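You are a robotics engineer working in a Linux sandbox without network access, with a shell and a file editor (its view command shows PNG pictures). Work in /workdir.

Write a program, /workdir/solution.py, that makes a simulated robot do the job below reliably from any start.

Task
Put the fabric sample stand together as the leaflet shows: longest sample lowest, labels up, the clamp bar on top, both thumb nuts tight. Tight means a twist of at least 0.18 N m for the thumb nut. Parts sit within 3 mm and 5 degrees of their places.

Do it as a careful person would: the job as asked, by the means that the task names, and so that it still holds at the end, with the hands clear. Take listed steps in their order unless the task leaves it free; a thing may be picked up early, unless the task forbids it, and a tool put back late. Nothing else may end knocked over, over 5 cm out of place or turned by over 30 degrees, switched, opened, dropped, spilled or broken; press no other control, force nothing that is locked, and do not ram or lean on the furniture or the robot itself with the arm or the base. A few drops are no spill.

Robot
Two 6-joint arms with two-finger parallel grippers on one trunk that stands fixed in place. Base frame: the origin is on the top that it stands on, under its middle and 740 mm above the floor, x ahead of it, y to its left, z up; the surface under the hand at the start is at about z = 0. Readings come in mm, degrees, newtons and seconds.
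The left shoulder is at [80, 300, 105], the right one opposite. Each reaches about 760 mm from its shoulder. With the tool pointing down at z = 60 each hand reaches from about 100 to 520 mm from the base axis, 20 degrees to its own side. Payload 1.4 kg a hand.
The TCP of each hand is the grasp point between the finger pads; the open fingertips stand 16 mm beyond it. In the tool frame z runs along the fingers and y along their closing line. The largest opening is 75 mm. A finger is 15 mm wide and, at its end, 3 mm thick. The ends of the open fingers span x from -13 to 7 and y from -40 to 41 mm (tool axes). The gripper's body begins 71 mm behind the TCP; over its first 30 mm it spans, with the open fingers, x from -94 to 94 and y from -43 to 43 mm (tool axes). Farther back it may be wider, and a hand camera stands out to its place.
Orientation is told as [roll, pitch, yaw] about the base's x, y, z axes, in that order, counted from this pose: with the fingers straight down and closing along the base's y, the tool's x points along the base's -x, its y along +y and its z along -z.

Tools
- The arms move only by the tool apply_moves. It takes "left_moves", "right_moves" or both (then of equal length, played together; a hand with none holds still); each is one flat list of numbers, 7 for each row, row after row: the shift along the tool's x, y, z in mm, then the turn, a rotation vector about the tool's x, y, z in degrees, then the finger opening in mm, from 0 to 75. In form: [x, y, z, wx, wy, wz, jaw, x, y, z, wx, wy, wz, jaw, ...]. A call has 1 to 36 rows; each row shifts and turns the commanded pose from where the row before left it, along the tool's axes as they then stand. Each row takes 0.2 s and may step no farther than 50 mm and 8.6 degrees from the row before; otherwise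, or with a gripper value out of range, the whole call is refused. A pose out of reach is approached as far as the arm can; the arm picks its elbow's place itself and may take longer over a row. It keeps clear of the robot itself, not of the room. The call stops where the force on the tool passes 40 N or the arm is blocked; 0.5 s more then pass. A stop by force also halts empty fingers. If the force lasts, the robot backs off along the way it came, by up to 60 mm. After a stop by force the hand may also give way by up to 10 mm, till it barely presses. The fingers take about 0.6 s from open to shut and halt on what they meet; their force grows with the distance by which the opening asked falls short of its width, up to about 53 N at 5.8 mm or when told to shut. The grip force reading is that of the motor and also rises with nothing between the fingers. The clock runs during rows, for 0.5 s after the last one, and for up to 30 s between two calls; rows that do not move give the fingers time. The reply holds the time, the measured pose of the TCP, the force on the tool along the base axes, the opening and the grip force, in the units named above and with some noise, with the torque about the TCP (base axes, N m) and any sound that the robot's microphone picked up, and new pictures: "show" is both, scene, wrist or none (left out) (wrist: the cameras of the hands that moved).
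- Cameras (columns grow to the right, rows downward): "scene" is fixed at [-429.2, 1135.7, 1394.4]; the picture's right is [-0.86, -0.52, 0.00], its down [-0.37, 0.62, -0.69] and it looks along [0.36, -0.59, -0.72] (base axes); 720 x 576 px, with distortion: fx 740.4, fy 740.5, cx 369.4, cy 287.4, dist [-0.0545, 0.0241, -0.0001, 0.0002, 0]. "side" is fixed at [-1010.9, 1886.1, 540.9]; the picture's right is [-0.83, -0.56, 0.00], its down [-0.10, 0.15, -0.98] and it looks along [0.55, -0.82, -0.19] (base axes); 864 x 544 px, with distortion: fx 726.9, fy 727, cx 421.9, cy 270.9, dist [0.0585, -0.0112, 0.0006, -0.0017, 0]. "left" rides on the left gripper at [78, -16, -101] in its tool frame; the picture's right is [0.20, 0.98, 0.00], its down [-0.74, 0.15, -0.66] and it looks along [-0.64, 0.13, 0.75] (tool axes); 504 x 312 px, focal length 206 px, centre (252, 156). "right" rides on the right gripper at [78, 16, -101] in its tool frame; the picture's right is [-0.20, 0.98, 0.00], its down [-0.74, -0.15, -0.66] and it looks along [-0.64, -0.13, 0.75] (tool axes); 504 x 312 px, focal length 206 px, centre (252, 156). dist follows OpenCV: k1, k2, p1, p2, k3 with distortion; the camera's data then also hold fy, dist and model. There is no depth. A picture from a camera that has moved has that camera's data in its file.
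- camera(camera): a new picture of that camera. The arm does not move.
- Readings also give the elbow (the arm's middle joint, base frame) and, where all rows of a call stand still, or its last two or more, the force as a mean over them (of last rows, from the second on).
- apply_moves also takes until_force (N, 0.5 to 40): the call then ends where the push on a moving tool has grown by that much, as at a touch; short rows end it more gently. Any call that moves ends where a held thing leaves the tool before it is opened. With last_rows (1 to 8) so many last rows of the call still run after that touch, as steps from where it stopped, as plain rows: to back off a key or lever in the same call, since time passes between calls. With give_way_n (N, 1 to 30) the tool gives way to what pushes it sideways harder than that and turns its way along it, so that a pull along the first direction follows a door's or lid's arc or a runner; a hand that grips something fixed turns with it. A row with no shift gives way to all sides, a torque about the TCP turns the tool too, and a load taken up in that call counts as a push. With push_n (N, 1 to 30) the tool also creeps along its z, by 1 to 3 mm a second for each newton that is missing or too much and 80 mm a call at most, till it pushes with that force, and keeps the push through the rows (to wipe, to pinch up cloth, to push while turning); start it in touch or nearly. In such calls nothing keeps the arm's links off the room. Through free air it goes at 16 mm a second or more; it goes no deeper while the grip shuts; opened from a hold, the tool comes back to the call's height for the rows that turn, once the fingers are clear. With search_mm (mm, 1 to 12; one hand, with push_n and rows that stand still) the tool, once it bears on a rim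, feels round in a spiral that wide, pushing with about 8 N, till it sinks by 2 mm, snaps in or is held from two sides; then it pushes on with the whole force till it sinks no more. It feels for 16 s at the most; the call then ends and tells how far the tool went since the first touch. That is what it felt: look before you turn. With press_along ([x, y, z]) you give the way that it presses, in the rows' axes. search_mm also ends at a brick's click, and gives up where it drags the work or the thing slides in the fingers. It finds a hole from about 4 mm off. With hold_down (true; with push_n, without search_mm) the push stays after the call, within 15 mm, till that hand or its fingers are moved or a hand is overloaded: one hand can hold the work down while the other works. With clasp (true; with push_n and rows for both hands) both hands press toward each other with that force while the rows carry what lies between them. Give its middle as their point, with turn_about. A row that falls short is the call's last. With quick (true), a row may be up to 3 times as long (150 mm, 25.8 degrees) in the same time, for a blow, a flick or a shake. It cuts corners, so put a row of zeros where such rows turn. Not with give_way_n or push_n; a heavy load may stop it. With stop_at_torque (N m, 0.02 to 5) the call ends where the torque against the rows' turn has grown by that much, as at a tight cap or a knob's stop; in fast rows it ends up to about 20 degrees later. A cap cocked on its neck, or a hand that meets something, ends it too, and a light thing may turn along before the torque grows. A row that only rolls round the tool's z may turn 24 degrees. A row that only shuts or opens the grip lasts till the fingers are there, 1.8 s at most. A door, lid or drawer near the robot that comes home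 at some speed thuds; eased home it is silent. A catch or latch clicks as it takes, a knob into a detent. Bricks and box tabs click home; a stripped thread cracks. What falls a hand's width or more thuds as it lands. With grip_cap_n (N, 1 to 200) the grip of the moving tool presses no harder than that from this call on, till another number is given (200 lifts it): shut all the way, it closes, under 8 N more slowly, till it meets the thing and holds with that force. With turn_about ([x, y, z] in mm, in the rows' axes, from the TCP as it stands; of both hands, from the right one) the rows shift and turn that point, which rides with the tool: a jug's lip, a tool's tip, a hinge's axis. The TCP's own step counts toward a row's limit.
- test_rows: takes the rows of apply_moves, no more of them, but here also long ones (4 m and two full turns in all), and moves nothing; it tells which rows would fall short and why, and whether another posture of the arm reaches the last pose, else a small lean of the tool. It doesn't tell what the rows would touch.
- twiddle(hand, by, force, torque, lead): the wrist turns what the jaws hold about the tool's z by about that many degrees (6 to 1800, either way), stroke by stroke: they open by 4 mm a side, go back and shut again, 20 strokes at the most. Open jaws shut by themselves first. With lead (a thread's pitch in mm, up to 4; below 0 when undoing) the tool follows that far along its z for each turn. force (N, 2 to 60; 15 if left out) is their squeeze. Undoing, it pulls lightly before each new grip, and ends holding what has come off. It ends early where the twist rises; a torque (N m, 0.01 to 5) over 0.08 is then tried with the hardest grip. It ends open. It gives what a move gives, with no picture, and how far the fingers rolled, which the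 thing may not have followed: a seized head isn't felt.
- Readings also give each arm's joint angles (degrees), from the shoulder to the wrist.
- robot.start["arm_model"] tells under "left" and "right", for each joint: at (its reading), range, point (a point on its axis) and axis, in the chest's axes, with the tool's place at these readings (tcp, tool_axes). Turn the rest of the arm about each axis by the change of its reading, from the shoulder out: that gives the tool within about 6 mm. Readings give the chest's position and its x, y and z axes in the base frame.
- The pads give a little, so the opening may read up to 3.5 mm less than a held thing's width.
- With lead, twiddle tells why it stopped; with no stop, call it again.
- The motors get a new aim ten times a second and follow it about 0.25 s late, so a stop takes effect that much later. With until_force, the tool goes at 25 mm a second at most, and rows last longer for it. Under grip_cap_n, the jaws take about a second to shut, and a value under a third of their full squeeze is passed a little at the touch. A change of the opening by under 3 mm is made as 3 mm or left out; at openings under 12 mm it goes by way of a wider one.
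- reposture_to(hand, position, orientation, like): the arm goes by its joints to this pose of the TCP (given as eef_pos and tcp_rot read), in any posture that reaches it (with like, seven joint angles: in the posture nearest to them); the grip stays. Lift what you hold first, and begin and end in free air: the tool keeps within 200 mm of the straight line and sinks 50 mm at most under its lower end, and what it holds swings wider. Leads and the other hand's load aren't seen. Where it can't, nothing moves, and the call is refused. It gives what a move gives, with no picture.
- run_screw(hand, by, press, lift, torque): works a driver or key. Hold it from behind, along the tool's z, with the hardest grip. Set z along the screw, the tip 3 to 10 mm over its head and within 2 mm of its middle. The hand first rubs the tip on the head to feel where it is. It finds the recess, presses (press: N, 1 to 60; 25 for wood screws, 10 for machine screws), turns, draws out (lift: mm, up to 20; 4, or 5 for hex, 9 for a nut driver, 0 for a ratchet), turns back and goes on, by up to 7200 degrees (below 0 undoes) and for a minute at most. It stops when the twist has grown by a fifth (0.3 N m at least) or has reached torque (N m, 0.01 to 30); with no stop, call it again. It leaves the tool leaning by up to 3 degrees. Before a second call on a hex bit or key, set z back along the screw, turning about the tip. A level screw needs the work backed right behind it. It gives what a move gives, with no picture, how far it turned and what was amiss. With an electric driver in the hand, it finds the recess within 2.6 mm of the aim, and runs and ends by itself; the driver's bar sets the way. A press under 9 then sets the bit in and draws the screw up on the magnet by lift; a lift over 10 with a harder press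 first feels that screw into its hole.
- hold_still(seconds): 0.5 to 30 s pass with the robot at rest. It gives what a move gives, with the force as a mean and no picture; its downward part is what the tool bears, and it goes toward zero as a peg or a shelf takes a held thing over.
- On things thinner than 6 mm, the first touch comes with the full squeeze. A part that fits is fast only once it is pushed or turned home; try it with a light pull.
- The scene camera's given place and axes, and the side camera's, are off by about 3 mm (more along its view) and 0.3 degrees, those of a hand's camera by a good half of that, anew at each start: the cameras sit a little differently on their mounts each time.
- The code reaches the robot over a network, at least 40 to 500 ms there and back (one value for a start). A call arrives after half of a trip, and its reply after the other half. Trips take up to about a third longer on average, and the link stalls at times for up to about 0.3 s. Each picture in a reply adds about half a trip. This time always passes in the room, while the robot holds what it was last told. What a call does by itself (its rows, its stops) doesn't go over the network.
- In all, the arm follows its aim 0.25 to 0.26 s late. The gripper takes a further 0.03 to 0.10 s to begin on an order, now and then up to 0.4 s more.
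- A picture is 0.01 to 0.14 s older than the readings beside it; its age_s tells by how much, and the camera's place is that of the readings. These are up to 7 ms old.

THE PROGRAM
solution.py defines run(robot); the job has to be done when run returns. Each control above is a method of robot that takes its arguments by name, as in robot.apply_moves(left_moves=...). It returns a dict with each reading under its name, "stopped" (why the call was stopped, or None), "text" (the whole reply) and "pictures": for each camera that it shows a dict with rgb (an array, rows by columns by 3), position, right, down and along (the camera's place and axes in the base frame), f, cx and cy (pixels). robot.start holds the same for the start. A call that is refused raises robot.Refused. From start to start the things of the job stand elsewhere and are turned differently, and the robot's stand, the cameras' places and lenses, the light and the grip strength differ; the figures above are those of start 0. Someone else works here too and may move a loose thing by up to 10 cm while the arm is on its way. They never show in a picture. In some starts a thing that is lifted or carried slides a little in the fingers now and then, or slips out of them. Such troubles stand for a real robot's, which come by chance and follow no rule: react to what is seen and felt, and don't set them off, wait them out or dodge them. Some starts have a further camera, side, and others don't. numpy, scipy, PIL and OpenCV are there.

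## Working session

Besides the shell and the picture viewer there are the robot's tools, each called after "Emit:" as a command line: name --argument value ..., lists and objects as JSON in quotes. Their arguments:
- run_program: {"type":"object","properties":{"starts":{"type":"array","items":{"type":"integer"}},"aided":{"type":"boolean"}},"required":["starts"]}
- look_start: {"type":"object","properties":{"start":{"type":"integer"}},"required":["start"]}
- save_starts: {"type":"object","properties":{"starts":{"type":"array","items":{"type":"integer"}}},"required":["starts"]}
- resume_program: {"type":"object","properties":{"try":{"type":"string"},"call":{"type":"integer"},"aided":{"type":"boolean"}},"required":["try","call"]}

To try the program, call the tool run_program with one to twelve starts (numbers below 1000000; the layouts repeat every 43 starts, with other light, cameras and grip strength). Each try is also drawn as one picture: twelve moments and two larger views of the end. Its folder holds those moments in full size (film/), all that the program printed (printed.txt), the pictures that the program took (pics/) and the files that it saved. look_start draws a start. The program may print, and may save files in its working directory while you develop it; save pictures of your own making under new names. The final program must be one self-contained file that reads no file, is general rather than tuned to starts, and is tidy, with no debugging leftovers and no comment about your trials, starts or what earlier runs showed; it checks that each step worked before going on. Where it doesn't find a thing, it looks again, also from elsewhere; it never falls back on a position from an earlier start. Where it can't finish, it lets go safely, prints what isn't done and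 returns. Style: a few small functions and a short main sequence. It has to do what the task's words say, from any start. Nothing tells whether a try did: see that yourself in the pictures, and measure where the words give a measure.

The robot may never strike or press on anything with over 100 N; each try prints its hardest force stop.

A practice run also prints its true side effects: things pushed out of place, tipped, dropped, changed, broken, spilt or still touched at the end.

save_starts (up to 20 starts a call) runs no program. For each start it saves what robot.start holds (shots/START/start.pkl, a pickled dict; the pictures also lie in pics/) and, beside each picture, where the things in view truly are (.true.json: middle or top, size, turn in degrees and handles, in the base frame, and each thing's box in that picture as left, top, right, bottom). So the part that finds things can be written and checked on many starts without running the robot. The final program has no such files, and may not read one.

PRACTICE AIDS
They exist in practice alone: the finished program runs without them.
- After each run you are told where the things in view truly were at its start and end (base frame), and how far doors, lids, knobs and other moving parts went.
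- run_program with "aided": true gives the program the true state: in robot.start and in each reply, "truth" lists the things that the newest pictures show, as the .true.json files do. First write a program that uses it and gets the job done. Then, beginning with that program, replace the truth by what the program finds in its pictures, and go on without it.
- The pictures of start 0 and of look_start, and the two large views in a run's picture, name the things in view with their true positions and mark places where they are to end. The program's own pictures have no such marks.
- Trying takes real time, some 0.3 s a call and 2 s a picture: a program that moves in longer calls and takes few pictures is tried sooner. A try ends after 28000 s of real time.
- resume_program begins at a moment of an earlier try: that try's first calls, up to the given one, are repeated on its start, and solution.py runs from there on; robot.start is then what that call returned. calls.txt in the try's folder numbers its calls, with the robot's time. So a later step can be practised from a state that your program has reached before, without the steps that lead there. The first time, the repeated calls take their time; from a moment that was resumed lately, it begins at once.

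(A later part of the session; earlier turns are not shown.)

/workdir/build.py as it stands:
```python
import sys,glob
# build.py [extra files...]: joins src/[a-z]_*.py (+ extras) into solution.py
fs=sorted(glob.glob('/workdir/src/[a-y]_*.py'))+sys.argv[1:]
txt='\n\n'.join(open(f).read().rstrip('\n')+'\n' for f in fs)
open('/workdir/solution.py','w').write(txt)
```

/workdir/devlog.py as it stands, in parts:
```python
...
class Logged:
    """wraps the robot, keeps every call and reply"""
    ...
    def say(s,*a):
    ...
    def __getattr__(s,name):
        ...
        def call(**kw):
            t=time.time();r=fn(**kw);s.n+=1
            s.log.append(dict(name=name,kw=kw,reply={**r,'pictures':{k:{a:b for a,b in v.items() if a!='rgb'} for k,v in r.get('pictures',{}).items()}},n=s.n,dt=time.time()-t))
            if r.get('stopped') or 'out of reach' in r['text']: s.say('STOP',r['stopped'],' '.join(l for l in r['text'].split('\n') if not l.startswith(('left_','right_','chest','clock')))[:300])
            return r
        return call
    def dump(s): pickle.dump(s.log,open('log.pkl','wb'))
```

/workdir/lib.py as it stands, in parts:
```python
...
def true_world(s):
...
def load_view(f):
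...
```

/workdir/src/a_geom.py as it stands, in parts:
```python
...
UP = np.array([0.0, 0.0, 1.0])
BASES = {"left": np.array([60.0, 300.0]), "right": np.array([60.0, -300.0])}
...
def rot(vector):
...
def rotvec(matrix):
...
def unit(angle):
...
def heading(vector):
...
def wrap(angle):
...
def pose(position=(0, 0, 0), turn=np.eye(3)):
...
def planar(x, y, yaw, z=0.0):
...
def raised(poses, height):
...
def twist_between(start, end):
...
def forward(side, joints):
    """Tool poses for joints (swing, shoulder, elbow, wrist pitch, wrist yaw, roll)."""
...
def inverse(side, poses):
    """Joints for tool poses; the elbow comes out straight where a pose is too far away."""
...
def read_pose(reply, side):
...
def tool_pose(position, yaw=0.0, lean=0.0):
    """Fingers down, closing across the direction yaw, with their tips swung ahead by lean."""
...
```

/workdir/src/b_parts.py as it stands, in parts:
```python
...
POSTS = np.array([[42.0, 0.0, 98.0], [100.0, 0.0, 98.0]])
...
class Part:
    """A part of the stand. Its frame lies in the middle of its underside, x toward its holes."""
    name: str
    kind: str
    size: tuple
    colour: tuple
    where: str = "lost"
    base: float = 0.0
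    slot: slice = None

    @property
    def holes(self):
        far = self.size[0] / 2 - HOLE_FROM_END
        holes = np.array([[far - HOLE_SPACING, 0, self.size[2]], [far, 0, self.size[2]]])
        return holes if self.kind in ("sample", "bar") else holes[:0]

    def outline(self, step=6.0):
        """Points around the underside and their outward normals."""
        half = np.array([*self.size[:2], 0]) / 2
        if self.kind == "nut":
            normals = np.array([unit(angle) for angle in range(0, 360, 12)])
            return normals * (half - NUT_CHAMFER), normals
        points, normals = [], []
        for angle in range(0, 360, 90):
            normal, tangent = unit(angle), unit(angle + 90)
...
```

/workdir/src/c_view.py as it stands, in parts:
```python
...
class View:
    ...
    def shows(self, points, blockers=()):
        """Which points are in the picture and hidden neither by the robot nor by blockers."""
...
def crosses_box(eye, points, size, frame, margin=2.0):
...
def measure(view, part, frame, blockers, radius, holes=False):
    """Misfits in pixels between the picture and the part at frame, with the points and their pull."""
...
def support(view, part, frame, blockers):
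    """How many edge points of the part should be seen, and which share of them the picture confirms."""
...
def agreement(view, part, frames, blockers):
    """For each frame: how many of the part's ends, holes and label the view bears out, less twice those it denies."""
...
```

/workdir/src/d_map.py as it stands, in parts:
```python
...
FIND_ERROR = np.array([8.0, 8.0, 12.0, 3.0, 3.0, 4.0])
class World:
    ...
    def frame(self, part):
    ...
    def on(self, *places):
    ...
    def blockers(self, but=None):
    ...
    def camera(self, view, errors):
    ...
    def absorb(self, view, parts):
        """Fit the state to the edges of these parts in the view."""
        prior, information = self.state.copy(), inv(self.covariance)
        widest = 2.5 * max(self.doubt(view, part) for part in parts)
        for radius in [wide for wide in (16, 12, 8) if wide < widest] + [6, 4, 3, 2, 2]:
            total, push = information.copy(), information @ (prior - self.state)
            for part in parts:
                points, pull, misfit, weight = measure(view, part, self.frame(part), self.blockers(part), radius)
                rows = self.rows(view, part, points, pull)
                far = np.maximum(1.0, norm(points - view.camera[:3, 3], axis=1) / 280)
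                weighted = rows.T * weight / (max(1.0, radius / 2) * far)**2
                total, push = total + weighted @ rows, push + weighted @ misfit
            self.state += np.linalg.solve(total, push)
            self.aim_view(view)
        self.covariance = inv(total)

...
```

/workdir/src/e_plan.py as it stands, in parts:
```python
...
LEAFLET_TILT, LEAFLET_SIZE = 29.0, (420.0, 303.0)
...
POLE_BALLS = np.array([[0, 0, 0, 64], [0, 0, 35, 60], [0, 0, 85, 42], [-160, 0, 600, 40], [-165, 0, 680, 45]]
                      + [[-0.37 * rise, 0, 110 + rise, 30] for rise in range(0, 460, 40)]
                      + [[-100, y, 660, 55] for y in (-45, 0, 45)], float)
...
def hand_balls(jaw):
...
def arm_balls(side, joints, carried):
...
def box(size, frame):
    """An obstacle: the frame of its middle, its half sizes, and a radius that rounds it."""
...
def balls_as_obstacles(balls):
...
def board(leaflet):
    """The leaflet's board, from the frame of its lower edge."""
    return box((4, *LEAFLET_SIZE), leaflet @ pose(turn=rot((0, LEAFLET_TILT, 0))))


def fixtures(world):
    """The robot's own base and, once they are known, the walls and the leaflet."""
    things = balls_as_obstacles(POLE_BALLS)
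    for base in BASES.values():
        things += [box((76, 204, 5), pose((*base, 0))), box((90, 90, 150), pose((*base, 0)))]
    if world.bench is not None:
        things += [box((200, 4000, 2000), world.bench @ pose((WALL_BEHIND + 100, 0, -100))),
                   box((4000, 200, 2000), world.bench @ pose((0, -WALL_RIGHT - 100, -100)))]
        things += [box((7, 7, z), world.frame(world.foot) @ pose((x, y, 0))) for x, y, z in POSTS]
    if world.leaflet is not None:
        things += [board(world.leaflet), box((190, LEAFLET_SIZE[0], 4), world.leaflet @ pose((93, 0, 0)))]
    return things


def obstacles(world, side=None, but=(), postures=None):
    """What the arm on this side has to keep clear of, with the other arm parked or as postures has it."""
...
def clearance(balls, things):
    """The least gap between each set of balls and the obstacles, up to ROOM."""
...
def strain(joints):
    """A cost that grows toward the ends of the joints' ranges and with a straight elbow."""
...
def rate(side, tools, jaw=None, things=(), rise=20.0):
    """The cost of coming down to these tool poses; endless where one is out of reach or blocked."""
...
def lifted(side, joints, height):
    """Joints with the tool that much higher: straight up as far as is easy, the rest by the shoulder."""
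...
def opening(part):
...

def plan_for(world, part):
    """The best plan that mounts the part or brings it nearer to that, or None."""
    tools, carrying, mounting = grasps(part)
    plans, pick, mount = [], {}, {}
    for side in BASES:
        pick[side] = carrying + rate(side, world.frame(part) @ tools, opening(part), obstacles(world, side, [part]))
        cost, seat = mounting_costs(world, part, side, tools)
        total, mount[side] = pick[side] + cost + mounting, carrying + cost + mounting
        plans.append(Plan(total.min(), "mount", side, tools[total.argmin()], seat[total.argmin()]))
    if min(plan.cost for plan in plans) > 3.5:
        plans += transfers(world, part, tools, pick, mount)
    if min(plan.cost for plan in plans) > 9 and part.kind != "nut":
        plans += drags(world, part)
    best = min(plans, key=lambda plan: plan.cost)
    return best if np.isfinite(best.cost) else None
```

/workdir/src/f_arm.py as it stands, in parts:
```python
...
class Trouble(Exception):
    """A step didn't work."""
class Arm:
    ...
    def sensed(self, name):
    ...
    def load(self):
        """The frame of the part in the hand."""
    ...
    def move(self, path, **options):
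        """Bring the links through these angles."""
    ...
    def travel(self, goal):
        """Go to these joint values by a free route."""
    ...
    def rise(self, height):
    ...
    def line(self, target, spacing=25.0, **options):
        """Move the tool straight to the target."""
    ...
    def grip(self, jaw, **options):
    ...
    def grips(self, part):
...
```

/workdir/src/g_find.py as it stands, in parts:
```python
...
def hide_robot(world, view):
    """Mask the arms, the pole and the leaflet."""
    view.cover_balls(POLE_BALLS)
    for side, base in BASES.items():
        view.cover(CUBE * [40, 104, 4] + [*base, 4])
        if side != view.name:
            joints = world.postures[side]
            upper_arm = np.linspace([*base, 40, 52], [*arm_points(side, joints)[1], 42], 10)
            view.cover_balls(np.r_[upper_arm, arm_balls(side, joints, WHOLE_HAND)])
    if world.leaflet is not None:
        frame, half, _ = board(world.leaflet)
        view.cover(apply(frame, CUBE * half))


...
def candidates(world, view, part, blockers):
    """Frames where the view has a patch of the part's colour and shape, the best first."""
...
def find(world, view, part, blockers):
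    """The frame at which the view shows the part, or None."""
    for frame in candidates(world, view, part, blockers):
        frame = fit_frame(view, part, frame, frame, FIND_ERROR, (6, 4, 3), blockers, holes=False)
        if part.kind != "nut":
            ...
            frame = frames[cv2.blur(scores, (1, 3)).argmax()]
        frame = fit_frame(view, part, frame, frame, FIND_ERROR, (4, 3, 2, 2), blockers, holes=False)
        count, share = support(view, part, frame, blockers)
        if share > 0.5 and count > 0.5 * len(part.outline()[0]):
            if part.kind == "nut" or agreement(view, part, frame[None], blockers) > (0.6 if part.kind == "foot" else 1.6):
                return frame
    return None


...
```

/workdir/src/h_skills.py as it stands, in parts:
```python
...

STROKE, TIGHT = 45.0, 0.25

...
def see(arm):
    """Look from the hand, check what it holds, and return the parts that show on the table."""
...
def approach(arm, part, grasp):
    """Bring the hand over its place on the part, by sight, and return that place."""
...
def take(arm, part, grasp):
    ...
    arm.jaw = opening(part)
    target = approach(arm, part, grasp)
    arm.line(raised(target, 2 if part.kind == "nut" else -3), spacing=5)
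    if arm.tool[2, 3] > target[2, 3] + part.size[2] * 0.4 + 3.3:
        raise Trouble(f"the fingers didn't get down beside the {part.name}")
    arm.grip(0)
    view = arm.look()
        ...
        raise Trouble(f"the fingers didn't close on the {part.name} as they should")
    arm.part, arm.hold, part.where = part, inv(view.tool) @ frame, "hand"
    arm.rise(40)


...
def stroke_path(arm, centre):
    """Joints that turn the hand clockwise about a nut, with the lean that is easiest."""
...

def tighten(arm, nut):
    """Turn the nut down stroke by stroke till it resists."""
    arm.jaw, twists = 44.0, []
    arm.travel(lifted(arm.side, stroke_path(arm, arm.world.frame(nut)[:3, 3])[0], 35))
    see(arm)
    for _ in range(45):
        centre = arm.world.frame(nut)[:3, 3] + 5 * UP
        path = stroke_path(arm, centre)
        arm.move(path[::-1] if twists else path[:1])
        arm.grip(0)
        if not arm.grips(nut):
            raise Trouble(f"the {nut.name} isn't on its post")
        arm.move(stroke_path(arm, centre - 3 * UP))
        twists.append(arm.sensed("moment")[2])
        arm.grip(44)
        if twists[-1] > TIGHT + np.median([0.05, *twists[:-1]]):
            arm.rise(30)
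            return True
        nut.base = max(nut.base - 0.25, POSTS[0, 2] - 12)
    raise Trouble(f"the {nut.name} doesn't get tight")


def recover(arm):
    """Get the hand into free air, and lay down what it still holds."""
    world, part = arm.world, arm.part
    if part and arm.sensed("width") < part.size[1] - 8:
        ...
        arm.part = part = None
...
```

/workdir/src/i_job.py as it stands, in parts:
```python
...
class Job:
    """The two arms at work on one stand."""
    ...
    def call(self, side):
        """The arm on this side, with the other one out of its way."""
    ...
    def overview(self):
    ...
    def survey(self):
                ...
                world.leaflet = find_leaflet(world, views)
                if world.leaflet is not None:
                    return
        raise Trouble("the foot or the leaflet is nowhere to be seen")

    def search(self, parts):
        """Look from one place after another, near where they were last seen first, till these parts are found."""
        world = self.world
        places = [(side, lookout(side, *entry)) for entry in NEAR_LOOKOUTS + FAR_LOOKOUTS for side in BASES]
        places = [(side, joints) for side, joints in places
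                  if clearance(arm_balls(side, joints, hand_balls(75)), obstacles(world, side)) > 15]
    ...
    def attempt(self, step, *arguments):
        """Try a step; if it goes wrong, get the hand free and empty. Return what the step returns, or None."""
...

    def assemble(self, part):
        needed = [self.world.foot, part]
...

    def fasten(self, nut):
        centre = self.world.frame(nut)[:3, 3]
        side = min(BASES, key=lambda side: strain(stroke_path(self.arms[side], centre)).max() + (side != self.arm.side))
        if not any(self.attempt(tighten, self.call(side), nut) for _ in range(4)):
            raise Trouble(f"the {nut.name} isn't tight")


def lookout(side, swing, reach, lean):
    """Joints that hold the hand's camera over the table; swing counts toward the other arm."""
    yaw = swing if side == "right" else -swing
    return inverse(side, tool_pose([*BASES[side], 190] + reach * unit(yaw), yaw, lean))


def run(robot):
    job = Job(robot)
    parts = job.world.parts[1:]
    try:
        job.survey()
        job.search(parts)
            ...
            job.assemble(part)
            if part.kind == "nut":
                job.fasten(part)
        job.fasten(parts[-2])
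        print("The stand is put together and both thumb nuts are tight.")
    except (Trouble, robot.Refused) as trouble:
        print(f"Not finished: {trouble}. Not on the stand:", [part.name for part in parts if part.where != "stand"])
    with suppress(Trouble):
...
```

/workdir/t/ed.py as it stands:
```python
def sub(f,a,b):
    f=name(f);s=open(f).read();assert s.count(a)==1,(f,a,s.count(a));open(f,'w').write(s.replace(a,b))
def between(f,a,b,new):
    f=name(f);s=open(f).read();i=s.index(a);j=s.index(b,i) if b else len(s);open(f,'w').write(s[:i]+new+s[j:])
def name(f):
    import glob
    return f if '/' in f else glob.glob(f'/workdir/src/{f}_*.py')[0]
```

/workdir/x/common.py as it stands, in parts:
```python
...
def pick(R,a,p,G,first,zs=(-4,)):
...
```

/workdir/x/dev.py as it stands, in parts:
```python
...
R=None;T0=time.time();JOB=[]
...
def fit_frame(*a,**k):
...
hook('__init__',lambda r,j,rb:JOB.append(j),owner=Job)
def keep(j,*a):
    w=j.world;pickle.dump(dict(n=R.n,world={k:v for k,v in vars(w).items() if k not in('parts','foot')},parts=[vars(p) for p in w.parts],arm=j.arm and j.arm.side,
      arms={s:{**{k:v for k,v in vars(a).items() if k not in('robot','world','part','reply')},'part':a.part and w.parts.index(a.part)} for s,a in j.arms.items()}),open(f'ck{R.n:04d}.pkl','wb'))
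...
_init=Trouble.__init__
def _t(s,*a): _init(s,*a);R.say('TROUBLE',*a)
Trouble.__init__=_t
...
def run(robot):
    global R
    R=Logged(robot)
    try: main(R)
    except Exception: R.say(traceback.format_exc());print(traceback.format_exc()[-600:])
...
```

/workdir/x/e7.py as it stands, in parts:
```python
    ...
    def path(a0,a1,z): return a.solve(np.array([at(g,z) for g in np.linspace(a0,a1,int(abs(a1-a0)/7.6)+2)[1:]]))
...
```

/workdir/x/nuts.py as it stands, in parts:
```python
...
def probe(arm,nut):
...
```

```bash
cd /workdir && export OMP_NUM_THREADS=1 OPENBLAS_NUM_THREADS=1 && cp -r src src_bak_1005 && (python3 t/sv.py 0 > /tmp/sv0_old.txt & python3 t/sv.py 1 > /tmp/sv1_old.txt; wait) && python3 - <<'EOF'
import sys;sys.path.insert(0,'t')
from ed import *
sub('g',"frame = fit_frame(view, part, frame, frame, FIND_ERROR, (4, 3, 2, 2), blockers, holes=False)","frame = fit_frame(view, part, frame, frame, FIND_ERROR, (4, 3, 2, 2), blockers)")
sub('d',"measure(view, part, self.frame(part), self.blockers(part), radius)","measure(view, part, self.frame(part), self.blockers(part), radius, True)")
EOF
(time python3 t/sv.py 0 > /tmp/sv0.txt & python3 t/sv.py 1 > /tmp/sv1.txt; wait); paste <(cat /tmp/sv0_old.txt /tmp/sv1_old.txt | grep -v '^  [16]') <(cat /tmp/sv0.txt /tmp/sv1.txt| grep -v '^  [16]'); python3 t/fd.py 027_start190 6 45 2>&1 | awk '{print $1,$2,$(NF-2),$NF}' | tr '\n' ';'
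```

```text
start134	start134
  9 right   2    1    2    2    1 *  2    1 *  2    1    2    2  	  9 right   2    1    2    2    1 *  1    1 *  1    1    1    2  
start141	start141
  9 right   3    1    3    3    1 *  3    2 *  1    1    4    3  	  9 right   3    1    2    3    1 *  3    1 *  1    1    4    3  
start147	start147
  9 right   3 *  0 *  3    3    3 *  2    -    3    2    3    3  	  9 right   2 *  1 *  3    2    2 *  3    -    2    2    3    3  
start151	start151
  9 left    2    2    2    2    2    2 *  4    3    2    2    2  	  9 left    2    2    2    1    2    2 *  2    2    2    1    2  
start158	start158
start166	start166
  9 left    4    2    3    2 *  3    3 *  3    2    3    2 *  3  	  9 left    3    2    3    2 *  2    3 *  3    2    3    2 *  3  
start138	start138
  9 left    1    1    1    1    1    1    3    1    1    0 *  1  	  9 left    1    2    1    1    1    1    1    1    1    1 *  2  
start143	start143
  9 left    1    2    2    2    3    3    0    2    0    3    3  	  9 left    2    1    4    4    1    3    1    1    1    3    3  
start148	start148
  9 left    3 *  2    2 *  3 *  3    3 *  3    5    2    3    2 *	  9 left    3 *  2    2 *  3 *  2    3 *  3    2    2    3    2 *
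start157	start157
  9 left    2    5    2    1 *  3    1    4    5    3    2    1  	  9 left    2    5    2    1 *  3    1    4    5    3    2    1  
start163	start163
  9 right   1 *  1 *  2    2    1 *  1    -    1    1 *  1    1  	  9 right   2 *  1 *  1    2    1 *  1    -    1    1 *  1    2  
start169	start169
  9 left    1    2    0    1    1    1    -    4    1    1    1  	  9 left    1    2    0    0    1    1    -    3    1    1    1  
0001 scene [-0.7] False;0006 scene [-0.8] False;0010 scene [-0.7] False;0015 scene [-0.7] False;0019 left [-2.7] False;0020 scene [0.3] False;0029 left [-1.6] False;0039 left [-0.8] False;0040 scene [-0.9] False;0044 right [-5.1] False;0050 scene [-0.7] False;0055 scene [-0.7] False;0059 left [-5.] False;0060 scene [-0.8] False;0064 right [-6.4] False;0069 left [-1.3] False;0070 scene [-0.8] False;0074 right [-5.9] False;0075 scene [-0.7] False;0080 scene [-0.8] False;0084 right [-4.8] False;0085 scene [-0.8] False;0087 right [0.4] False;0088 scene [-0.7] False;0093 scene [-0.7] False;0098 scene [-0.7] False;0100 right [-2.5] False;0101 scene [-0.7] False;0104 scene [-0.7] False;
real	1m12.761s
user	1m8.517s
sys	0m3.501s
```

```bash
cd /workdir && export OMP_NUM_THREADS=1 OPENBLAS_NUM_THREADS=1 && python3 - <<'EOF'
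import sys;sys.path.insert(0,'t')
from ed import *
between('c',"    contrast = np.c_[norm(contrast[:, :first_hole, 0]","def shown",'''    ray = view.camera[:3, 3] - frames[len(frames) // 2, :3, 3]
    blur = 1 + 0.04 * norm(ray)**3 / (view.picture["f"]**2 * abs(ray[2]) + 1)
    contrast = np.c_[norm(contrast[:, :first_hole, 0], axis=-1) / (0.025 + 0.1 * norm(own)),
                     -contrast[:, first_hole:label, :, 0].min(2) * blur / 0.06, contrast[:, label:, :, 0].max(2) / 0.03]
    stands_out = 1 - 1 / (1 + contrast**3)
    on_face = 1 / (1 + (norm(off_face, axis=-1) / (norm(off_face + own * [0.6, 1, 1], axis=-1) + 1e-6))**4)
    votes = (2 * np.minimum(stands_out, on_face) - 1) * view.shows(points, blockers).reshape(tints.shape[:3]).all(2)
    votes[:, label:] = np.maximum(votes[:, label:], -min(1, 2 * (1.1 - np.mean(part.colour))))
    return np.minimum(votes, 2 * votes).sum(1) / 2


''')
EOF
cat > t/fs.py <<'EOF'
import sys;sys.path.insert(0,'/workdir')
from lib import *
# features of all candidate fits in the first views of runs, labelled by truth
out=[]
for d in sorted(glob.glob('runs/027_*')+glob.glob('runs/025_*'))[int(sys.argv[1])::2]:
    tw=true_world(int(d.split('start')[1])%43)
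    for f in sorted(glob.glob(d+'/o*.pkl'))[2:22 if '190' in d else 11]:
        w,view,_=load_view(f);hide_robot(w,view)
        for k,part in enumerate(w.parts[:9]):
            T=tw.frame(tw.parts[k]);blockers=[]
            for frame in candidates(w,view,part,blockers):
                frame = fit_frame(view, part, frame, frame, FIND_ERROR, (6, 4, 3), blockers, holes=False)
                turns = (0, 180) if part.kind == "sample" else (180 * (frame[0, 0] < 0),)
                frames = frame @ np.array([planar(along, 0, turn) for along, turn in product(np.arange(-60, 61, 1.5), turns)])
                scores = agreement(view, part, frames, blockers).reshape(-1, len(turns))
                frame = frames[cv2.blur(scores, (1, 3)).argmax()];a0=cv2.blur(scores, (1, 3)).max()
                frame = fit_frame(view, part, frame, frame, FIND_ERROR, (4, 3, 2, 2), blockers)
                count, share = support(view, part, frame, blockers)
                e=twist_between(T,frame);a=abs(wrap(heading(frame[:3,0])-heading(T[:3,0])));a=min(a,180-a) if part.kind=='bar' else a
                lab=0 if norm(e[:2])<20 and a<10 else 1 if norm(e[:2])<20 and a>170 else 2 if norm(e[:2])<70 else 3
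                out.append((d[-3:]+f[-8:-4],view.name,k,lab,count/len(part.outline()[0]),share,a0,agreement(view, part, frame[None], blockers)[0],norm(view.camera[:3,3]-frame[:3,3]),norm(e[:2])))
pickle.dump(out,open(f'/tmp/fs{sys.argv[1]}.pkl','wb'))
EOF
cat > t/fs2.py <<'EOF'
import pickle,numpy as np,matplotlib;matplotlib.use('Agg');import matplotlib.pyplot as P
o=sum((pickle.load(open(f'/tmp/fs{i}.pkl','rb')) for i in(0,1)),[]);A=np.array([r[2:] for r in o]);A=A[A[:,2]>.5]
f,ax=P.subplots(2,2,figsize=(14,9))
for r,m in enumerate((A[:,0]==6,A[:,0]!=6)):
  for c,col in enumerate((4,5)):
    for l,k in enumerate('gbyr'): B=A[m&(A[:,1]==l)];ax[r,c].plot(B[:,3],B[:,col],k+'.')
    ax[r,c].grid();ax[r,c].set_ylim(-4,5.2)
P.tight_layout();P.savefig('v/m.png',dpi=90)
EOF
(python3 t/fs.py 0 & python3 t/fs.py 1; wait); python3 t/fs2.py
```

```text
Traceback (most recent call last):
  File "/workdir/t/fs2.py", line 1, in <module>
    import pickle,numpy as np,matplotlib;matplotlib.use('Agg');import matplotlib.pyplot as P
    ^^^^^^^^^^^^^^^^^^^^^^^^^^^^^^^^^^^^
ModuleNotFoundError: No module named 'matplotlib'
```

```bash
cd /workdir && cat > t/fs2.py <<'EOF'
import pickle,numpy as np,cv2
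o=sum((pickle.load(open(f'/tmp/fs{i}.pkl','rb')) for i in(0,1)),[]);A=np.array([r[2:] for r in o]);A=A[A[:,2]>.5]
rows=[]
for m in (A[:,0]==6,A[:,0]!=6):
  row=[]
  for col in (4,5):
    im=np.full((400,600,3),255,np.uint8);X=lambda x:int(x*590);Y=lambda y:int(390-(y+4)*42)
    for y in range(-4,6): cv2.line(im,(0,Y(y)),(600,Y(y)),(200,)*3);cv2.putText(im,str(y),(2,Y(y)),0,.4,0)
    for x in np.arange(0,1.01,.1): cv2.line(im,(X(x),0),(X(x),400),(200,)*3)
    for l,k in enumerate(((0,160,0),(255,0,0),(0,200,255),(0,0,255))):
      for b in A[m&(A[:,1]==l)]: cv2.circle(im,(X(b[3]),Y(max(b[col],-4))),2,k,-1)
    row.append(im)
  rows.append(np.hstack(row))
cv2.imwrite('v/m.png',np.vstack(rows))
EOF
python3 t/fs2.py
```

```text
(no output)
```

View /workdir/v/m.png

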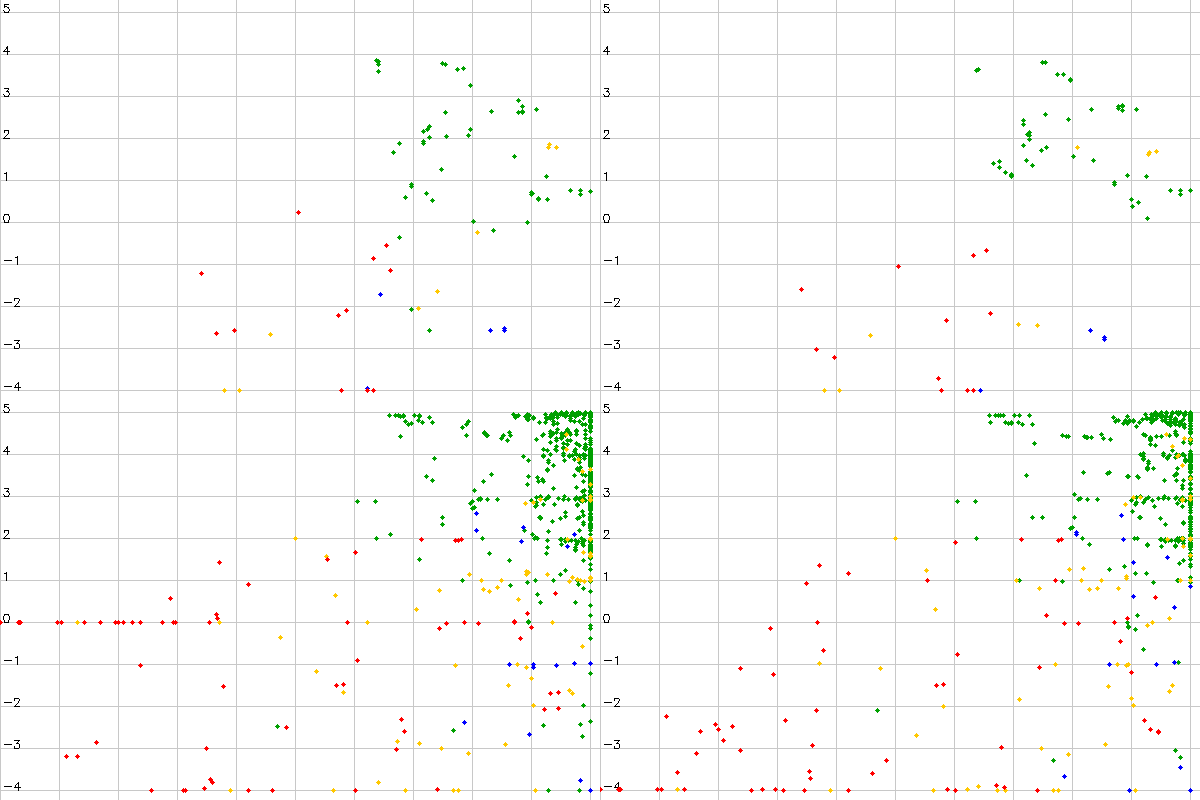

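```bash
cd /workdir && export OMP_NUM_THREADS=1 OPENBLAS_NUM_THREADS=1 && python3 - <<'EOF'
import sys;sys.path.insert(0,'t')
from ed import *
sub('c',"    votes[:, label:] = np.maximum(votes[:, label:], -min(1, 2 * (1.1 - np.mean(part.colour))))\n","    votes[:, label:] = np.maximum(votes[:, label:], -0.3 if part.faint else -1)\n")
sub('b','''    @property
    def holes(self):''','''    @property
    def faint(self):
        """Whether the part is nearly as pale as the table and its label."""
        return min(self.colour) > 0.8

    @property
    def holes(self):''')
sub('g','''            if part.kind == "nut" or agreement(view, part, frame[None], blockers) > (0.6 if part.kind == "foot" else 1.6):
''','''            needed = 0.5 if part.kind == "foot" or part.faint else 1.6
            if part.kind == "nut" or agreement(view, part, frame[None], blockers) > needed:
''')
EOF
(python3 t/sv.py 0 > /tmp/sv0.txt & python3 t/sv.py 1 > /tmp/sv1.txt; wait); cat /tmp/sv0.txt /tmp/sv1.txt| grep -v '^  [1]'; python3 t/fd.py 027_start190 6 45 2>&1 | awk '{print $1,$2,$NF}' | tr '\n' ';'
```

```text
start134
  6 left    2 *  2 *  2 *  2    1 *  1    1    1    2 *  1    3  
  9 right   2    1    2    2    1 *  1    1 *  1    1    1    2  
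start141
  6 left    2 *  1 *  2 *  3    1 *  3    2    1    1 *  3    2 *
  9 right   3    1    2    3    1 *  3    1 *  1    1    4    3  
start147
  6 scene   3 *  2 *  3 *  3 *  3 *  3 *  -    4 *  3 *  3 *  3  
  9 right   2 *  1 *  2    2    2 *  2    1 *  2    2    3    3  
start151
  6 scene   2 *  3 *  3 *  2 *  3 *  3 *  4 *  3 *  3 *  3 *  3 *
  9 left    2    2    2    1    2    2 *  2    2    2    1    2  
start158
  6 left    3 *  3 *  2    3    5 *  2    4    0    -    2    2  
start166
  6 scene   3 *  2 *  3 *  2 *  2 *  3 *  2 *  2 *  3 *  2 *  3  
  9 left    3    2    3    2 *  2    3 *  3    2    3    2 *  3  
start138
  6 scene   2 *  3 *  1 *  1 *  2 *  2 *  3 *  2 *  1 *  2 *  2 *
  9 left    1    2    1    1    1    1    1    1    1    1 *  2  
start143
  6 scene   2    1 *  -    4 *  1    3 *  1 *  1 *  1 *  3 *  3 *
  9 left    2    1    4    4    1    3    1    1    1    3    3  
start148
  6 scene   3 *  2 *  2 *  2 *  2 *  2 *  3 *  2 *  2 *  2    2 *
  9 left    3 *  2    2 *  3 *  2    3 *  3    2    2    3    2 *
start157
  6 scene   2 *  6 *  2 *  1 *  3 *  1    4 *  6    3 *  2 *  1 *
  9 left    2    5    2    1 *  3    1    4    5    3    2    1  
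start163
  6 scene   1 *  2 *  1 *  0 *  1 *  1 *  1 *  1 *  1    0 *  1 *
  9 right   2 *  1 *  1    2    1 *  1    1    1    1 *  1    2  
start169
  6 scene   1 *  2 *  0 *  0 *  2 *  1 *  1 *  1    1 *  2 *  2 *
  9 left    1    2    0    0    1    1    1    3    1    1    1  
0001 scene False;0006 scene False;0010 scene False;0015 scene False;0019 left True;0020 scene True;0029 left True;0039 left False;0040 scene True;0044 right True;0050 scene True;0055 scene True;0059 left True;0060 scene True;0064 right True;0069 left False;0070 scene True;0074 right False;0075 scene True;0080 scene True;0084 right True;0085 scene True;0087 right False;0088 scene True;0093 scene True;0098 scene True;0100 right True;0101 scene True;0104 scene True;
```

```bash
cd /workdir && export OMP_NUM_THREADS=1 && grep -l "robot's body" runs/027*/dbg.txt; d=$(grep -l "robot's body" runs/027*/dbg.txt | head -1); grep -n -B6 -A6 -m1 "robot's body" $d | cut -c1-420; grep -rn "test_rows" x/*.py | head -3; python3 - <<'EOF'
import pickle,glob
for f in sorted(glob.glob('/workdir/runs/*/log.pkl')):
    if int(f.split('/')[-2][:3])>20: break
    try: L=pickle.load(open(f,'rb'))
    except: continue
    T=[e for e in L if isinstance(e,dict) and e.get('name')=='test_rows']
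    if T: print(f,len(T),T[0]['reply']['text'][:500],T[0]['reply'].keys())
EOF
```

```text
(no output)
```

```bash
cd /workdir && export OMP_NUM_THREADS=1 && grep -c "body" runs/027*/dbg.txt runs/027*/printed.txt | grep -v ':0'; grep -m3 "body" runs/027*/printed.txt | cut -c1-400; d=$(dirname $(grep -l "body" runs/027*/printed.txt | head -1)); grep -n "PLAN" $d/dbg.txt | head -5 | cut -c1-250; grep -n -A8 -m1 "PLAN" $d/dbg.txt | cut -c1-300
```

```text
dirname: missing operand
Try 'dirname --help' for more information.
grep: /dbg.txt: No such file or directory
grep: /dbg.txt: No such file or directory
```

```bash
cd /workdir && grep -l "robot's\|meet" runs/027*/*.txt | head; for d in runs/027*; do echo $d $(( ${d##*start} % 43 )) $(grep -c TROUBLE $d/dbg.txt); done; grep -h STOP runs/027*/dbg.txt | cut -d' ' -f2- | cut -c1-200 | sort | uniq -c | sort -rn | head
```

```text
runs/027_start0 0 6
runs/027_start141 12 2
runs/027_start143 14 6
runs/027_start147 18 15
runs/027_start151 22 1
runs/027_start163 34 15
runs/027_start184 12 3
runs/027_start190 18 3
      1 STOP stopped in row 8 (left hand): the torque grew by the amount asked; the commanded pose is now the measured one clock: 591.8
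      1 STOP stopped in row 7 (right hand): the torque grew by the amount asked; the commanded pose is now the measured one clock: 646.1
      1 STOP stopped in row 7 (left hand): the torque grew by the amount asked; the commanded pose is now the measured one clock: 492.4
      1 STOP stopped in row 6 (right hand): the held thing left the tool; the commanded pose is now the measured one clock: 271.4
      1 STOP stopped in row 5 (right hand): the torque grew by the amount asked; the commanded pose is now the measured one clock: 581.6
      1 STOP stopped in row 5 (right hand): the torque grew by the amount asked; the commanded pose is now the measured one clock: 524.0
      1 STOP stopped in row 5 (right hand): the torque grew by the amount asked; the commanded pose is now the measured one clock: 520.1
      1 STOP stopped in row 5 (left hand): the torque grew by the amount asked; the commanded pose is now the measured one clock: 579.9
      1 STOP stopped in row 4 (right hand): the torque grew by the amount asked; the commanded pose is now the measured one clock: 623.5
      1 STOP stopped in row 4 (right hand): the torque grew by the amount asked; the commanded pose is now the measured one clock: 513.4
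```

```bash
cd /workdir && grep -n -A9 -m2 "PLAN" runs/027_start163/dbg.txt | cut -c1-330; head -c 600 runs/027_start163/printed.txt; python3 - <<'EOF'
import pickle
L=pickle.load(open('/workdir/runs/027_start163/log.pkl','rb'))
n=0
for e in L:
    t=e['reply']['text']
    if 'body' in t:
        print(e['n'],e['name'],[l for l in t.split('\n') if not l.startswith(('chest','left_'))]);n+=1
        if n>1: break
EOF
```

```text
14:[30] PLAN t=81 first thumb nut [327.9  16.1   0.   -0. ] ('mount', 'right', 0.1, array([   0.7,    0.7,    0. , -135. ]), 20, array([100. ,   0. ,  91.5, -60. ]))
15-[34]   obs right dcam 0.4 0.2 foot gree yell red  firs | lost 
16-[36]   obs right dcam 0.8 0.1 foot yell red  firs | lost 
17-[37]  over [-0.8  0.2 24.7  0.1 -0.4 -0. ] [327.6  16.3   0.    0.3] [([95.0, -51.0, 9.0], 113.0, 0), ([329.0, 16.0, 9.0], 79.0, 0)]
18-[39]   grip 25.8 54.0 tip [326.9  18.5   4.5] F [0.3, -0.5, 5.2] M [-0.05, 0.03, -0.01]
19-[40]   held d [ 0.2  0.3  0.3 -0.  -0.  -0. ] [15.  1.] holes 0 tip [0.9 0.7 4. ] load [326.1  18.    0.3   0.3] [([95.0, -51.0, 9.0], 113.0, 0), ([327.0, 17.0, 9.0], 80.0, 0)]
20-[43]   obs right dcam 0.3 0.1 foot navy yell | lost 
21-[46]   tap [-3.   5.2] [-4.   4.9  0. ] hov z 10.3 rot [-0.8  1.  -0. ] F [-1.2, -1.4, 4.0]
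22-[48]   tap [0. 0.] [-0.1  0.1 -5.8] hov z 9.8 rot [-0.9  1.7 -0.1] F [-2.5, -1.4, 1.1]
23-[48]  threaded right first thumb nut [ 0.4 -0.   0. ] q [30.  30.1 70.3 62.1  0.9  0.3] load [454.7 -80.6  92.2 -15. ] [([95.0, -51.0, 9.0], 113.0, 0), ([456.0, -81.0, 100.0], 65.0, 0)]
--
26:[50] PLAN t=108 second thumb nut [ 93.3 -50.7   0.   -0. ] ('mount', 'right', 0.3, array([ -0.7,   0.7,   0. , -45. ]), 20, array([  42. ,    0. ,   91.5, -150. ]))
27-[52]   obs right dcam 0.4 0.2 gree red  seco | lost 
28-[54]   obs right dcam 0.5 0.1 gree red  seco | lost 
29-[55]  over [ 0.9  0.3 23.  -0.2 -0.3 -0.1] [ 93.2 -50.5   0.   -0.1] [([95.0, -51.0, 9.0], 113.0, 0), ([456.0, -81.0, 100.0], 53.0, 0)]
30-[56] STOP None clock: 97.8
31-left_eef_pos: [295.5, 301.0, 134.8]
32-left_tcp_rot: [-0.4, -21.3, 2.5]
33-left_ft_force: [0.8, -1.1, 0.7]
34-left_moment: [0.0, 0.05, 0.01]
35-left_width: 75.0
the right arm was stopped
the right arm was stopped
the right arm was stopped
the right arm was stopped
the right arm was stopped
the right arm was stopped
the right arm was stopped
the right arm was stopped
the right arm was stopped
the right arm was stopped
the right arm was stopped
the right arm was stopped
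the right arm was stopped
the right arm was stopped
Traceback (most recent call last):
  File "solution.py", line 1600, in run
    try: main(R)
         ~~~~^^^
  File "solution.py", line 1637, in main
    for nut in w.parts[-2:]: job.assemble(nut)
64 apply_moves ['clock: 108.1', 'right_eef_pos: [81.7, -32.7, 35.1]', 'right_tcp_rot: [-3.1, -23.8, 137.6]', 'right_ft_force: [-0.1, 0.7, 0.7]', 'right_moment: [-0.01, -0.05, -0.02]', 'right_width: 43.8', 'right_finger_force: 0.1', 'right_joint angles: [81.7, -6.7, 0.0, 131.7, 38.5, 72.4, -52.7]', 'right_elbow: [58.0, -311.1, 367.0]', "right hand out of reach, approached as far as the arm can: row 3 (row 3: the arm would meet the robot's body; short by 4.0 mm and 0.0 degrees)", "right joints allow a turn about the tool's z of: [0.0, -30.0]"]
```

```bash
cd /workdir && export OMP_NUM_THREADS=1 OPENBLAS_NUM_THREADS=1 && python3 - <<'EOF'
import sys;sys.path.insert(0,'t')
from ed import *
sub('e','''    """The leaflet's board, from the frame of its lower edge."""
    return box((4, *LEAFLET_SIZE), leaflet @ pose(turn=rot((0, LEAFLET_TILT, 0))))''','''    """The size and frame of the leaflet's board, from the frame of its lower edge."""
    return (4, *LEAFLET_SIZE), leaflet @ pose(turn=rot((0, LEAFLET_TILT, 0)))''')
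sub('e',"things += [board(world.leaflet), box(","things += [box(*board(world.leaflet)), box(")
sub('g',"frame, half, _ = board(world.leaflet)","frame, half, _ = box(*board(world.leaflet))")
sub('i','''                if world.leaflet is not None:
                    return
        raise Trouble("the foot or the leaflet is nowhere to be seen")
''','''                if world.leaflet is not None:
                    break
        else:
            raise Trouble("the foot or the leaflet is nowhere to be seen")
        for part, view in product(world.on("table"), views):
            if crosses_box(view.camera[:3, 3], world.frame(part)[None, :3, 3], *board(world.leaflet)):
                part.where = "lost"
        self.overview()
''')
# failed grasps
sub('b','''    slot: slice = None
''','''    slot: slice = None
    tried: tuple = ()
    tight: bool = False
''')
sub('e','''def plan_for(world, part):''','''def reluctance(part, tools):
    """A cost for tool poses like those that have been tried on the part in vain."""
    return sum(2 * np.exp(-(norm(tools[:, :3, 3] - tried[:3, 3], axis=1) / 25)**2
                          - (norm(tools[:, :3, :3] - tried[:3, :3], axis=(1, 2)) / 0.6)**2) for tried in part.tried)


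def plan_for(world, part):''')
sub('e','''        pick[side] = carrying + rate(side, world.frame(part) @ tools, opening(part), obstacles(world, side, [part]))
''','''        pick[side] = carrying + reluctance(part, picks) + rate(side, picks, opening(part), obstacles(world, side, [part]))
''')
sub('e',"    plans, pick, mount = [], {}, {}\n","    picks, plans, pick, mount = world.frame(part) @ tools, [], {}, {}\n")
sub('h','''    arm.line(raised(target, 2 if part.kind == "nut" else -3), spacing=5)
''','''    part.tried += (target,)
    arm.line(raised(target, 2 if part.kind == "nut" else -3), spacing=5)
''')
sub('h','''    arm.part, arm.hold, part.where = part, inv(view.tool) @ frame, "hand"
''','''    arm.part, arm.hold, part.where, part.tried = part, inv(view.tool) @ frame, "hand", ()
''')
sub('h','''    target = approach(arm, part, grasp)
    part.tried += (target,)
''','''    part.tried += (arm.world.frame(part) @ grasp,)
    target = approach(arm, part, grasp)
''')
sub('h',"STROKE, TIGHT = 45.0, 0.25","STROKE, TIGHT = 45.0, 0.35")
between('h','def tighten(','def recover(','''def tighten(arm, nut):
    """Turn the nut down stroke by stroke till it resists; its twist is read four times in each stroke."""
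    arm.jaw = 44.0
    arm.travel(lifted(arm.side, stroke_path(arm, arm.world.frame(nut)[:3, 3])[0], 35))
    see(arm)
    for stroke in range(45):
        centre = arm.world.frame(nut)[:3, 3] + 5 * UP
        path = stroke_path(arm, centre)
        arm.move(path[::-1] if stroke else path[:1])
        arm.grip(0)
        if not arm.grips(nut):
            nut.where = "lost"
            raise Trouble(f"the {nut.name} isn't on its post")
        for quarter in np.split(stroke_path(arm, centre - 3 * UP)[1:], 4):
            arm.move(quarter, rest=0)
            nut.tight = arm.sensed("moment")[2] > TIGHT
            if nut.tight:
                arm.grip(44)
                return arm.rise(30)
        arm.grip(44)
        nut.base = max(nut.base - 0.25, POSTS[0, 2] - 12)
    raise Trouble(f"the {nut.name} doesn't get tight")


''')
between('i','    def assemble(','def lookout(','''    def fasten(self, nut):
        centre = self.world.frame(nut)[:3, 3]
        side = min(BASES, key=lambda side: strain(stroke_path(self.arms[side], centre)).max() + (side != self.arm.side))
        tighten(self.call(side), nut)

    def assemble(self, part):
        """Go on till the part is on the stand, and a nut tight."""
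        foot = self.world.foot
        for _ in range(10):
            self.search([foot, part])
            if "lost" not in (foot.where, part.where):
                self.attempt(self.fasten if part.where == "stand" else self.advance, part)
            if part.done:
                return
        raise Trouble(f"the {part.name} can't be fitted")


''')
sub('b','''    @property
    def faint(self):''','''    @property
    def done(self):
        return self.where == "stand" and (self.tight or self.kind != "nut")

    @property
    def faint(self):''')
sub('i','''            if part.kind == "nut":
                job.fasten(part)
        job.fasten(parts[-2])
''','')
sub('i','''Not on the stand:", [part.name for part in parts if part.where != "stand"])''','''Still to be fitted:", ", ".join(part.name for part in parts if not part.done))''')
EOF
sed -n '/^def run/,$p' src/i_job.py
cat > x/probe.py <<'EOF'
import re
def main(robot):
    job=Job(robot);w=job.world;rng=np.random.default_rng(1);out=[]
    for side in BASES:
        cur=read_pose(robot.start,side);n=0
        while n<170:
            ang=rng.uniform(-100,100);z=rng.choice([16,16,16,50,110,160]);T=tool_pose((*(rng.uniform(40,110)*unit(ang))[:2],z),rng.uniform(-180,180),rng.choice([0,8,15,24,33]))
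            A=pose(150*unit(ang))@T;H=raised(A,80)
            if not np.isfinite(strain(inverse(side,np.array([T,A,H])))).all() or abs(inverse(side,A)[5])>100: continue
            n+=1
            J=np.linspace(inverse(side,cur),inverse(side,H),4)
            P=[cur,*forward(side,J[1:]),A]+[pose((150-10*k)*unit(ang))@T for k in range(3,16)]
            rows=[]
            for a,b in zip(P,P[1:]):
                c=inv(a)@b;rows+=[*c[:3,3],*rotvec(c[:3,:3]),44]
            try: t=robot._r.test_rows(**{side+'_moves':rows})['text']
            except robot.Refused as e: t='REFUSED '+str(e)
            out.append((side,np.array(P),t))
    pickle.dump(out,open('probe.pkl','wb'));print(out[0][2][:600])
EOF
python3 build.py x/dev.py x/probe.py
```

```text
def run(robot):
    job = Job(robot)
    parts = job.world.parts[1:]
    try:
        job.survey()
        job.search(parts)
        for part in parts:
            job.assemble(part)
        print("The stand is put together and both thumb nuts are tight.")
    except (Trouble, robot.Refused) as trouble:
        print(f"Not finished: {trouble}. Still to be fitted:", ", ".join(part.name for part in parts if not part.done))
    with suppress(Trouble):
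        job.attempt(job.park)
```

Emit:
run_program --starts '[163]' --aided true

```text
start 163: the program ran to its end; ended at 26 s after 340 calls; force stops 0; side effects: none; picture: runs/028_start163/film.png
truly, at the start (base frame, mm): fabric sample middle [543.0, -311.0, 4.0], turned -45.0 degrees; fabric sample middle [214.0, -127.0, 4.0], turned 138.0 degrees; fabric sample middle [141.0, 204.0, 4.0], turned 143.0 degrees; fabric sample middle [513.0, -209.0, 4.0], turned -50.0 degrees; fabric sample middle [221.0, 53.0, 4.0], turned -73.0 degrees; fabric sample middle [805.0, -216.0, 4.0], turned 179.0 degrees; fabric sample middle [296.0, -477.0, 4.0], turned 45.0 degrees; clamp bar middle [661.0, -429.0, 5.0], turned 172.0 degrees; thumb nut middle [95.0, -51.0, 9.0], turned 113.0 degrees; thumb nut middle [329.0, 16.0, 9.0], turned 79.0 degrees; sample stand leaflet middle [586.0, 71.0, 133.0], turned -42.0 degrees; sample stand foot middle [385.0, -152.0, 49.0], turned -45.0 degrees
truly, at the end (base frame, mm): fabric sample middle [543.0, -311.0, 4.0], turned -45.0 degrees; fabric sample middle [214.0, -127.0, 4.0], turned 138.0 degrees; fabric sample middle [141.0, 204.0, 4.0], turned 143.0 degrees; fabric sample middle [513.0, -209.0, 4.0], turned -50.0 degrees; fabric sample middle [221.0, 53.0, 4.0], turned -73.0 degrees; fabric sample middle [805.0, -216.0, 4.0], turned 179.0 degrees; fabric sample middle [296.0, -477.0, 4.0], turned 45.0 degrees; clamp bar middle [661.0, -429.0, 5.0], turned 172.0 degrees; thumb nut middle [95.0, -51.0, 9.0], turned 113.0 degrees; thumb nut middle [329.0, 16.0, 9.0], turned 79.0 degrees; sample stand leaflet middle [586.0, 71.0, 133.0], turned -42.0 degrees; sample stand foot middle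 [385.0, -152.0, 49.0], turned -45.0 degrees
left hand would fall short: row 17 (row 17: the arm would meet the robot's body; short by 4.0 mm and 0.0 degrees; no clear posture reaches the last pose from here; it does with the tool turned by [-13.0, 8.0, 0.0] degrees about the base axes)
```

```bash
cd /workdir && export OMP_NUM_THREADS=1 OPENBLAS_NUM_THREADS=1 && cat > t/pole.py <<'EOF'
import sys;sys.path.insert(0,'/workdir')
from lib import *
import re
out=pickle.load(open('runs/028_start163/probe.pkl','rb'));B=[];OK=[]
for side,P,t in out:
    m=re.search(r"row (\d+): the arm would meet the robot's body; short by ([\d.]+)",t)
    if m and int(m[1])>5:
        k=int(m[1]);d=P[k-1][:3,3]-P[k][:3,3];B.append((side,pose(d/norm(d)*float(m[2]))@P[k]))
    elif 'short' not in t: OK.append((side,P[-1]))
print(len(out),len(B),len(OK))
def gap(S,balls): return np.array([clearance(arm_balls(s,inverse(s,T),hand_balls(44)),balls_as_obstacles(balls)) for s,T in S])
g=gap(B,POLE_BALLS);print(np.percentile(g,[0,5,25,50,75,95,100]),np.percentile(gap(OK,POLE_BALLS),[0,5,25,50]))
def gaps(S,balls):
    A=np.array([arm_balls(s,inverse(s,T),hand_balls(44)) for s,T in S])
    return norm(A[:,:,None,:3]-balls[:,:3],axis=-1)-A[:,:,None,3]-balls[:,3],A
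G,A=gaps(B,POLE_BALLS)
for (s,T),gg,a in sorted(zip(B,G,A),key=lambda r:-r[1].min())[:24]:
    i,j=np.unravel_index(gg.argmin(),gg.shape);print(s[0],T[:3,3].round(),round(gg.min()),i,a[i].round(),POLE_BALLS[j].round())
EOF
python3 t/pole.py
```

```text
340 182 50
[-44.1  -25.57 -12.88  -1.36   2.23   8.29  30.  ] [-42.43 -33.52  -4.58   6.  ]
r [ 114. -120.   16.] 74 0 [  88. -109.    9.    2.] [ 0.  0.  0. 64.]
r [ 91. -51.  16.] 12 19 [ 31. -47. 126.  15.] [ 0.  0. 85. 42.]
r [104. -44.  16.] 11 19 [ 46. -29. 126.  15.] [ 0.  0. 85. 42.]
l [111.  -4.  16.] 11 16 [ 52.  11. 126.  15.] [ 0.  0. 85. 42.]
r [110.  26.  16.] 10 19 [ 53.   6. 126.  15.] [ 0.  0. 85. 42.]
r [102.  28.  16.] 10 4 [78.  9. 39.  9.] [ 0.  0. 35. 60.]
r [93. 51. 16.] 9 6 [76. 18. 66. 15.] [ 0.  0. 35. 60.]
l [ 88. -56.  16.] 9 12 [ 72. -30.  39.   9.] [ 0.  0. 35. 60.]
r [ 63. -71.  16.] 8 19 [  6. -50. 126.  15.] [ -0.   0. 110.  30.]
r [102.  38.  16.] 8 6 [76. 13. 66. 15.] [ 0.  0. 35. 60.]
r [ 96. -17.  50.] 7 2 [70. -8. 52.  5.] [ 0.  0. 35. 60.]
r [104.  29.  16.] 7 6 [75.  7. 66. 15.] [ 0.  0. 35. 60.]
l [116.  18.  50.] 6 16 [ 37.   2. 146.  15.] [ -0.   0. 110.  30.]
l [136.  24.  16.] 6 16 [ 56.  12. 112.  15.] [ 0.  0. 85. 42.]
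l [99.  1. 16.] 6 8 [72.  5.  9.  2.] [ 0.  0.  0. 64.]
l [97. 18. 16.] 6 8 [69. 18.  9.  2.] [ 0.  0.  0. 64.]
r [ 96. -19.  50.] 6 6 [ 59. -19.  99.  15.] [ 0.  0. 85. 42.]
l [104. -25.  16.] 6 14 [75. -5. 66. 15.] [ 0.  0. 35. 60.]
l [ 96. -20.  50.] 6 13 [67. -7. 66.  9.] [ 0.  0. 35. 60.]
r [81. 53. 50.] 6 6 [ 51.  33. 100.  15.] [ 0.  0. 85. 42.]
r [ 98. -53.  16.] 6 6 [ 64. -39.  65.  15.] [ 0.  0. 35. 60.]
l [66. 72. 50.] 6 15 [39. 48. 95. 15.] [ 0.  0. 85. 42.]
l [ 96. -18.  50.] 6 14 [ 57. -22.  98.  15.] [ 0.  0. 85. 42.]
r [ 49. -85.  50.] 5 7 [ 29. -55.  95.  15.] [ 0.  0. 85. 42.]
```

```bash
cd /workdir && export OMP_NUM_THREADS=1 OPENBLAS_NUM_THREADS=1 && python3 - <<'EOF'
import sys;sys.path.insert(0,'t')
from ed import *
sub('e',"things = balls_as_obstacles(POLE_BALLS)","things = balls_as_obstacles(POLE_BALLS + [0, 0, 0, 9])")
sub('x/dev.py',"def keep(j,*a):\n","LIMIT=2700\ndef keep(j,*a):\n    if time.time()-T0>LIMIT or R.troubles>14: raise RuntimeError('dev limit')\n")
sub('x/dev.py',"_init(s,*a);R.say('TROUBLE',*a)","_init(s,*a);R.troubles+=1;R.say('TROUBLE',*a)")
sub('x/dev.py',"    R=Logged(robot)\n","    R=Logged(robot);R.troubles=0\n")
sub('devlog.py',"' '.join(l for l in r['text'].split('\\n') if not l.startswith(('left_','right_','chest','clock')))[:300]","' '.join(l for l in r['text'].split('\\n') if not l.startswith(('left_','right_','chest','clock')))[:300]")
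EOF
grep -n "split" devlog.py; python3 build.py x/dev.py
```

```text
15:            if r.get('stopped') or 'out of reach' in r['text']: s.say('STOP',r['stopped'],' '.join(l for l in r['text'].split('\n') if not l.startswith(('left_','right_','chest','clock')))[:300])
Traceback (most recent call last):
  File "<stdin>", line 7, in <module>
  File "/workdir/t/ed.py", line 2, in sub
    f=name(f);s=open(f).read();assert s.count(a)==1,(f,a,s.count(a));open(f,'w').write(s.replace(a,b))
  File "/workdir/t/ed.py", line 7, in name
    return f if '/' in f else glob.glob(f'/workdir/src/{f}_*.py')[0]
                              ~~~~~~~~~~~~~~~~~~~~~~~~~~~~~~~~~~~^^^
IndexError: list index out of range
```

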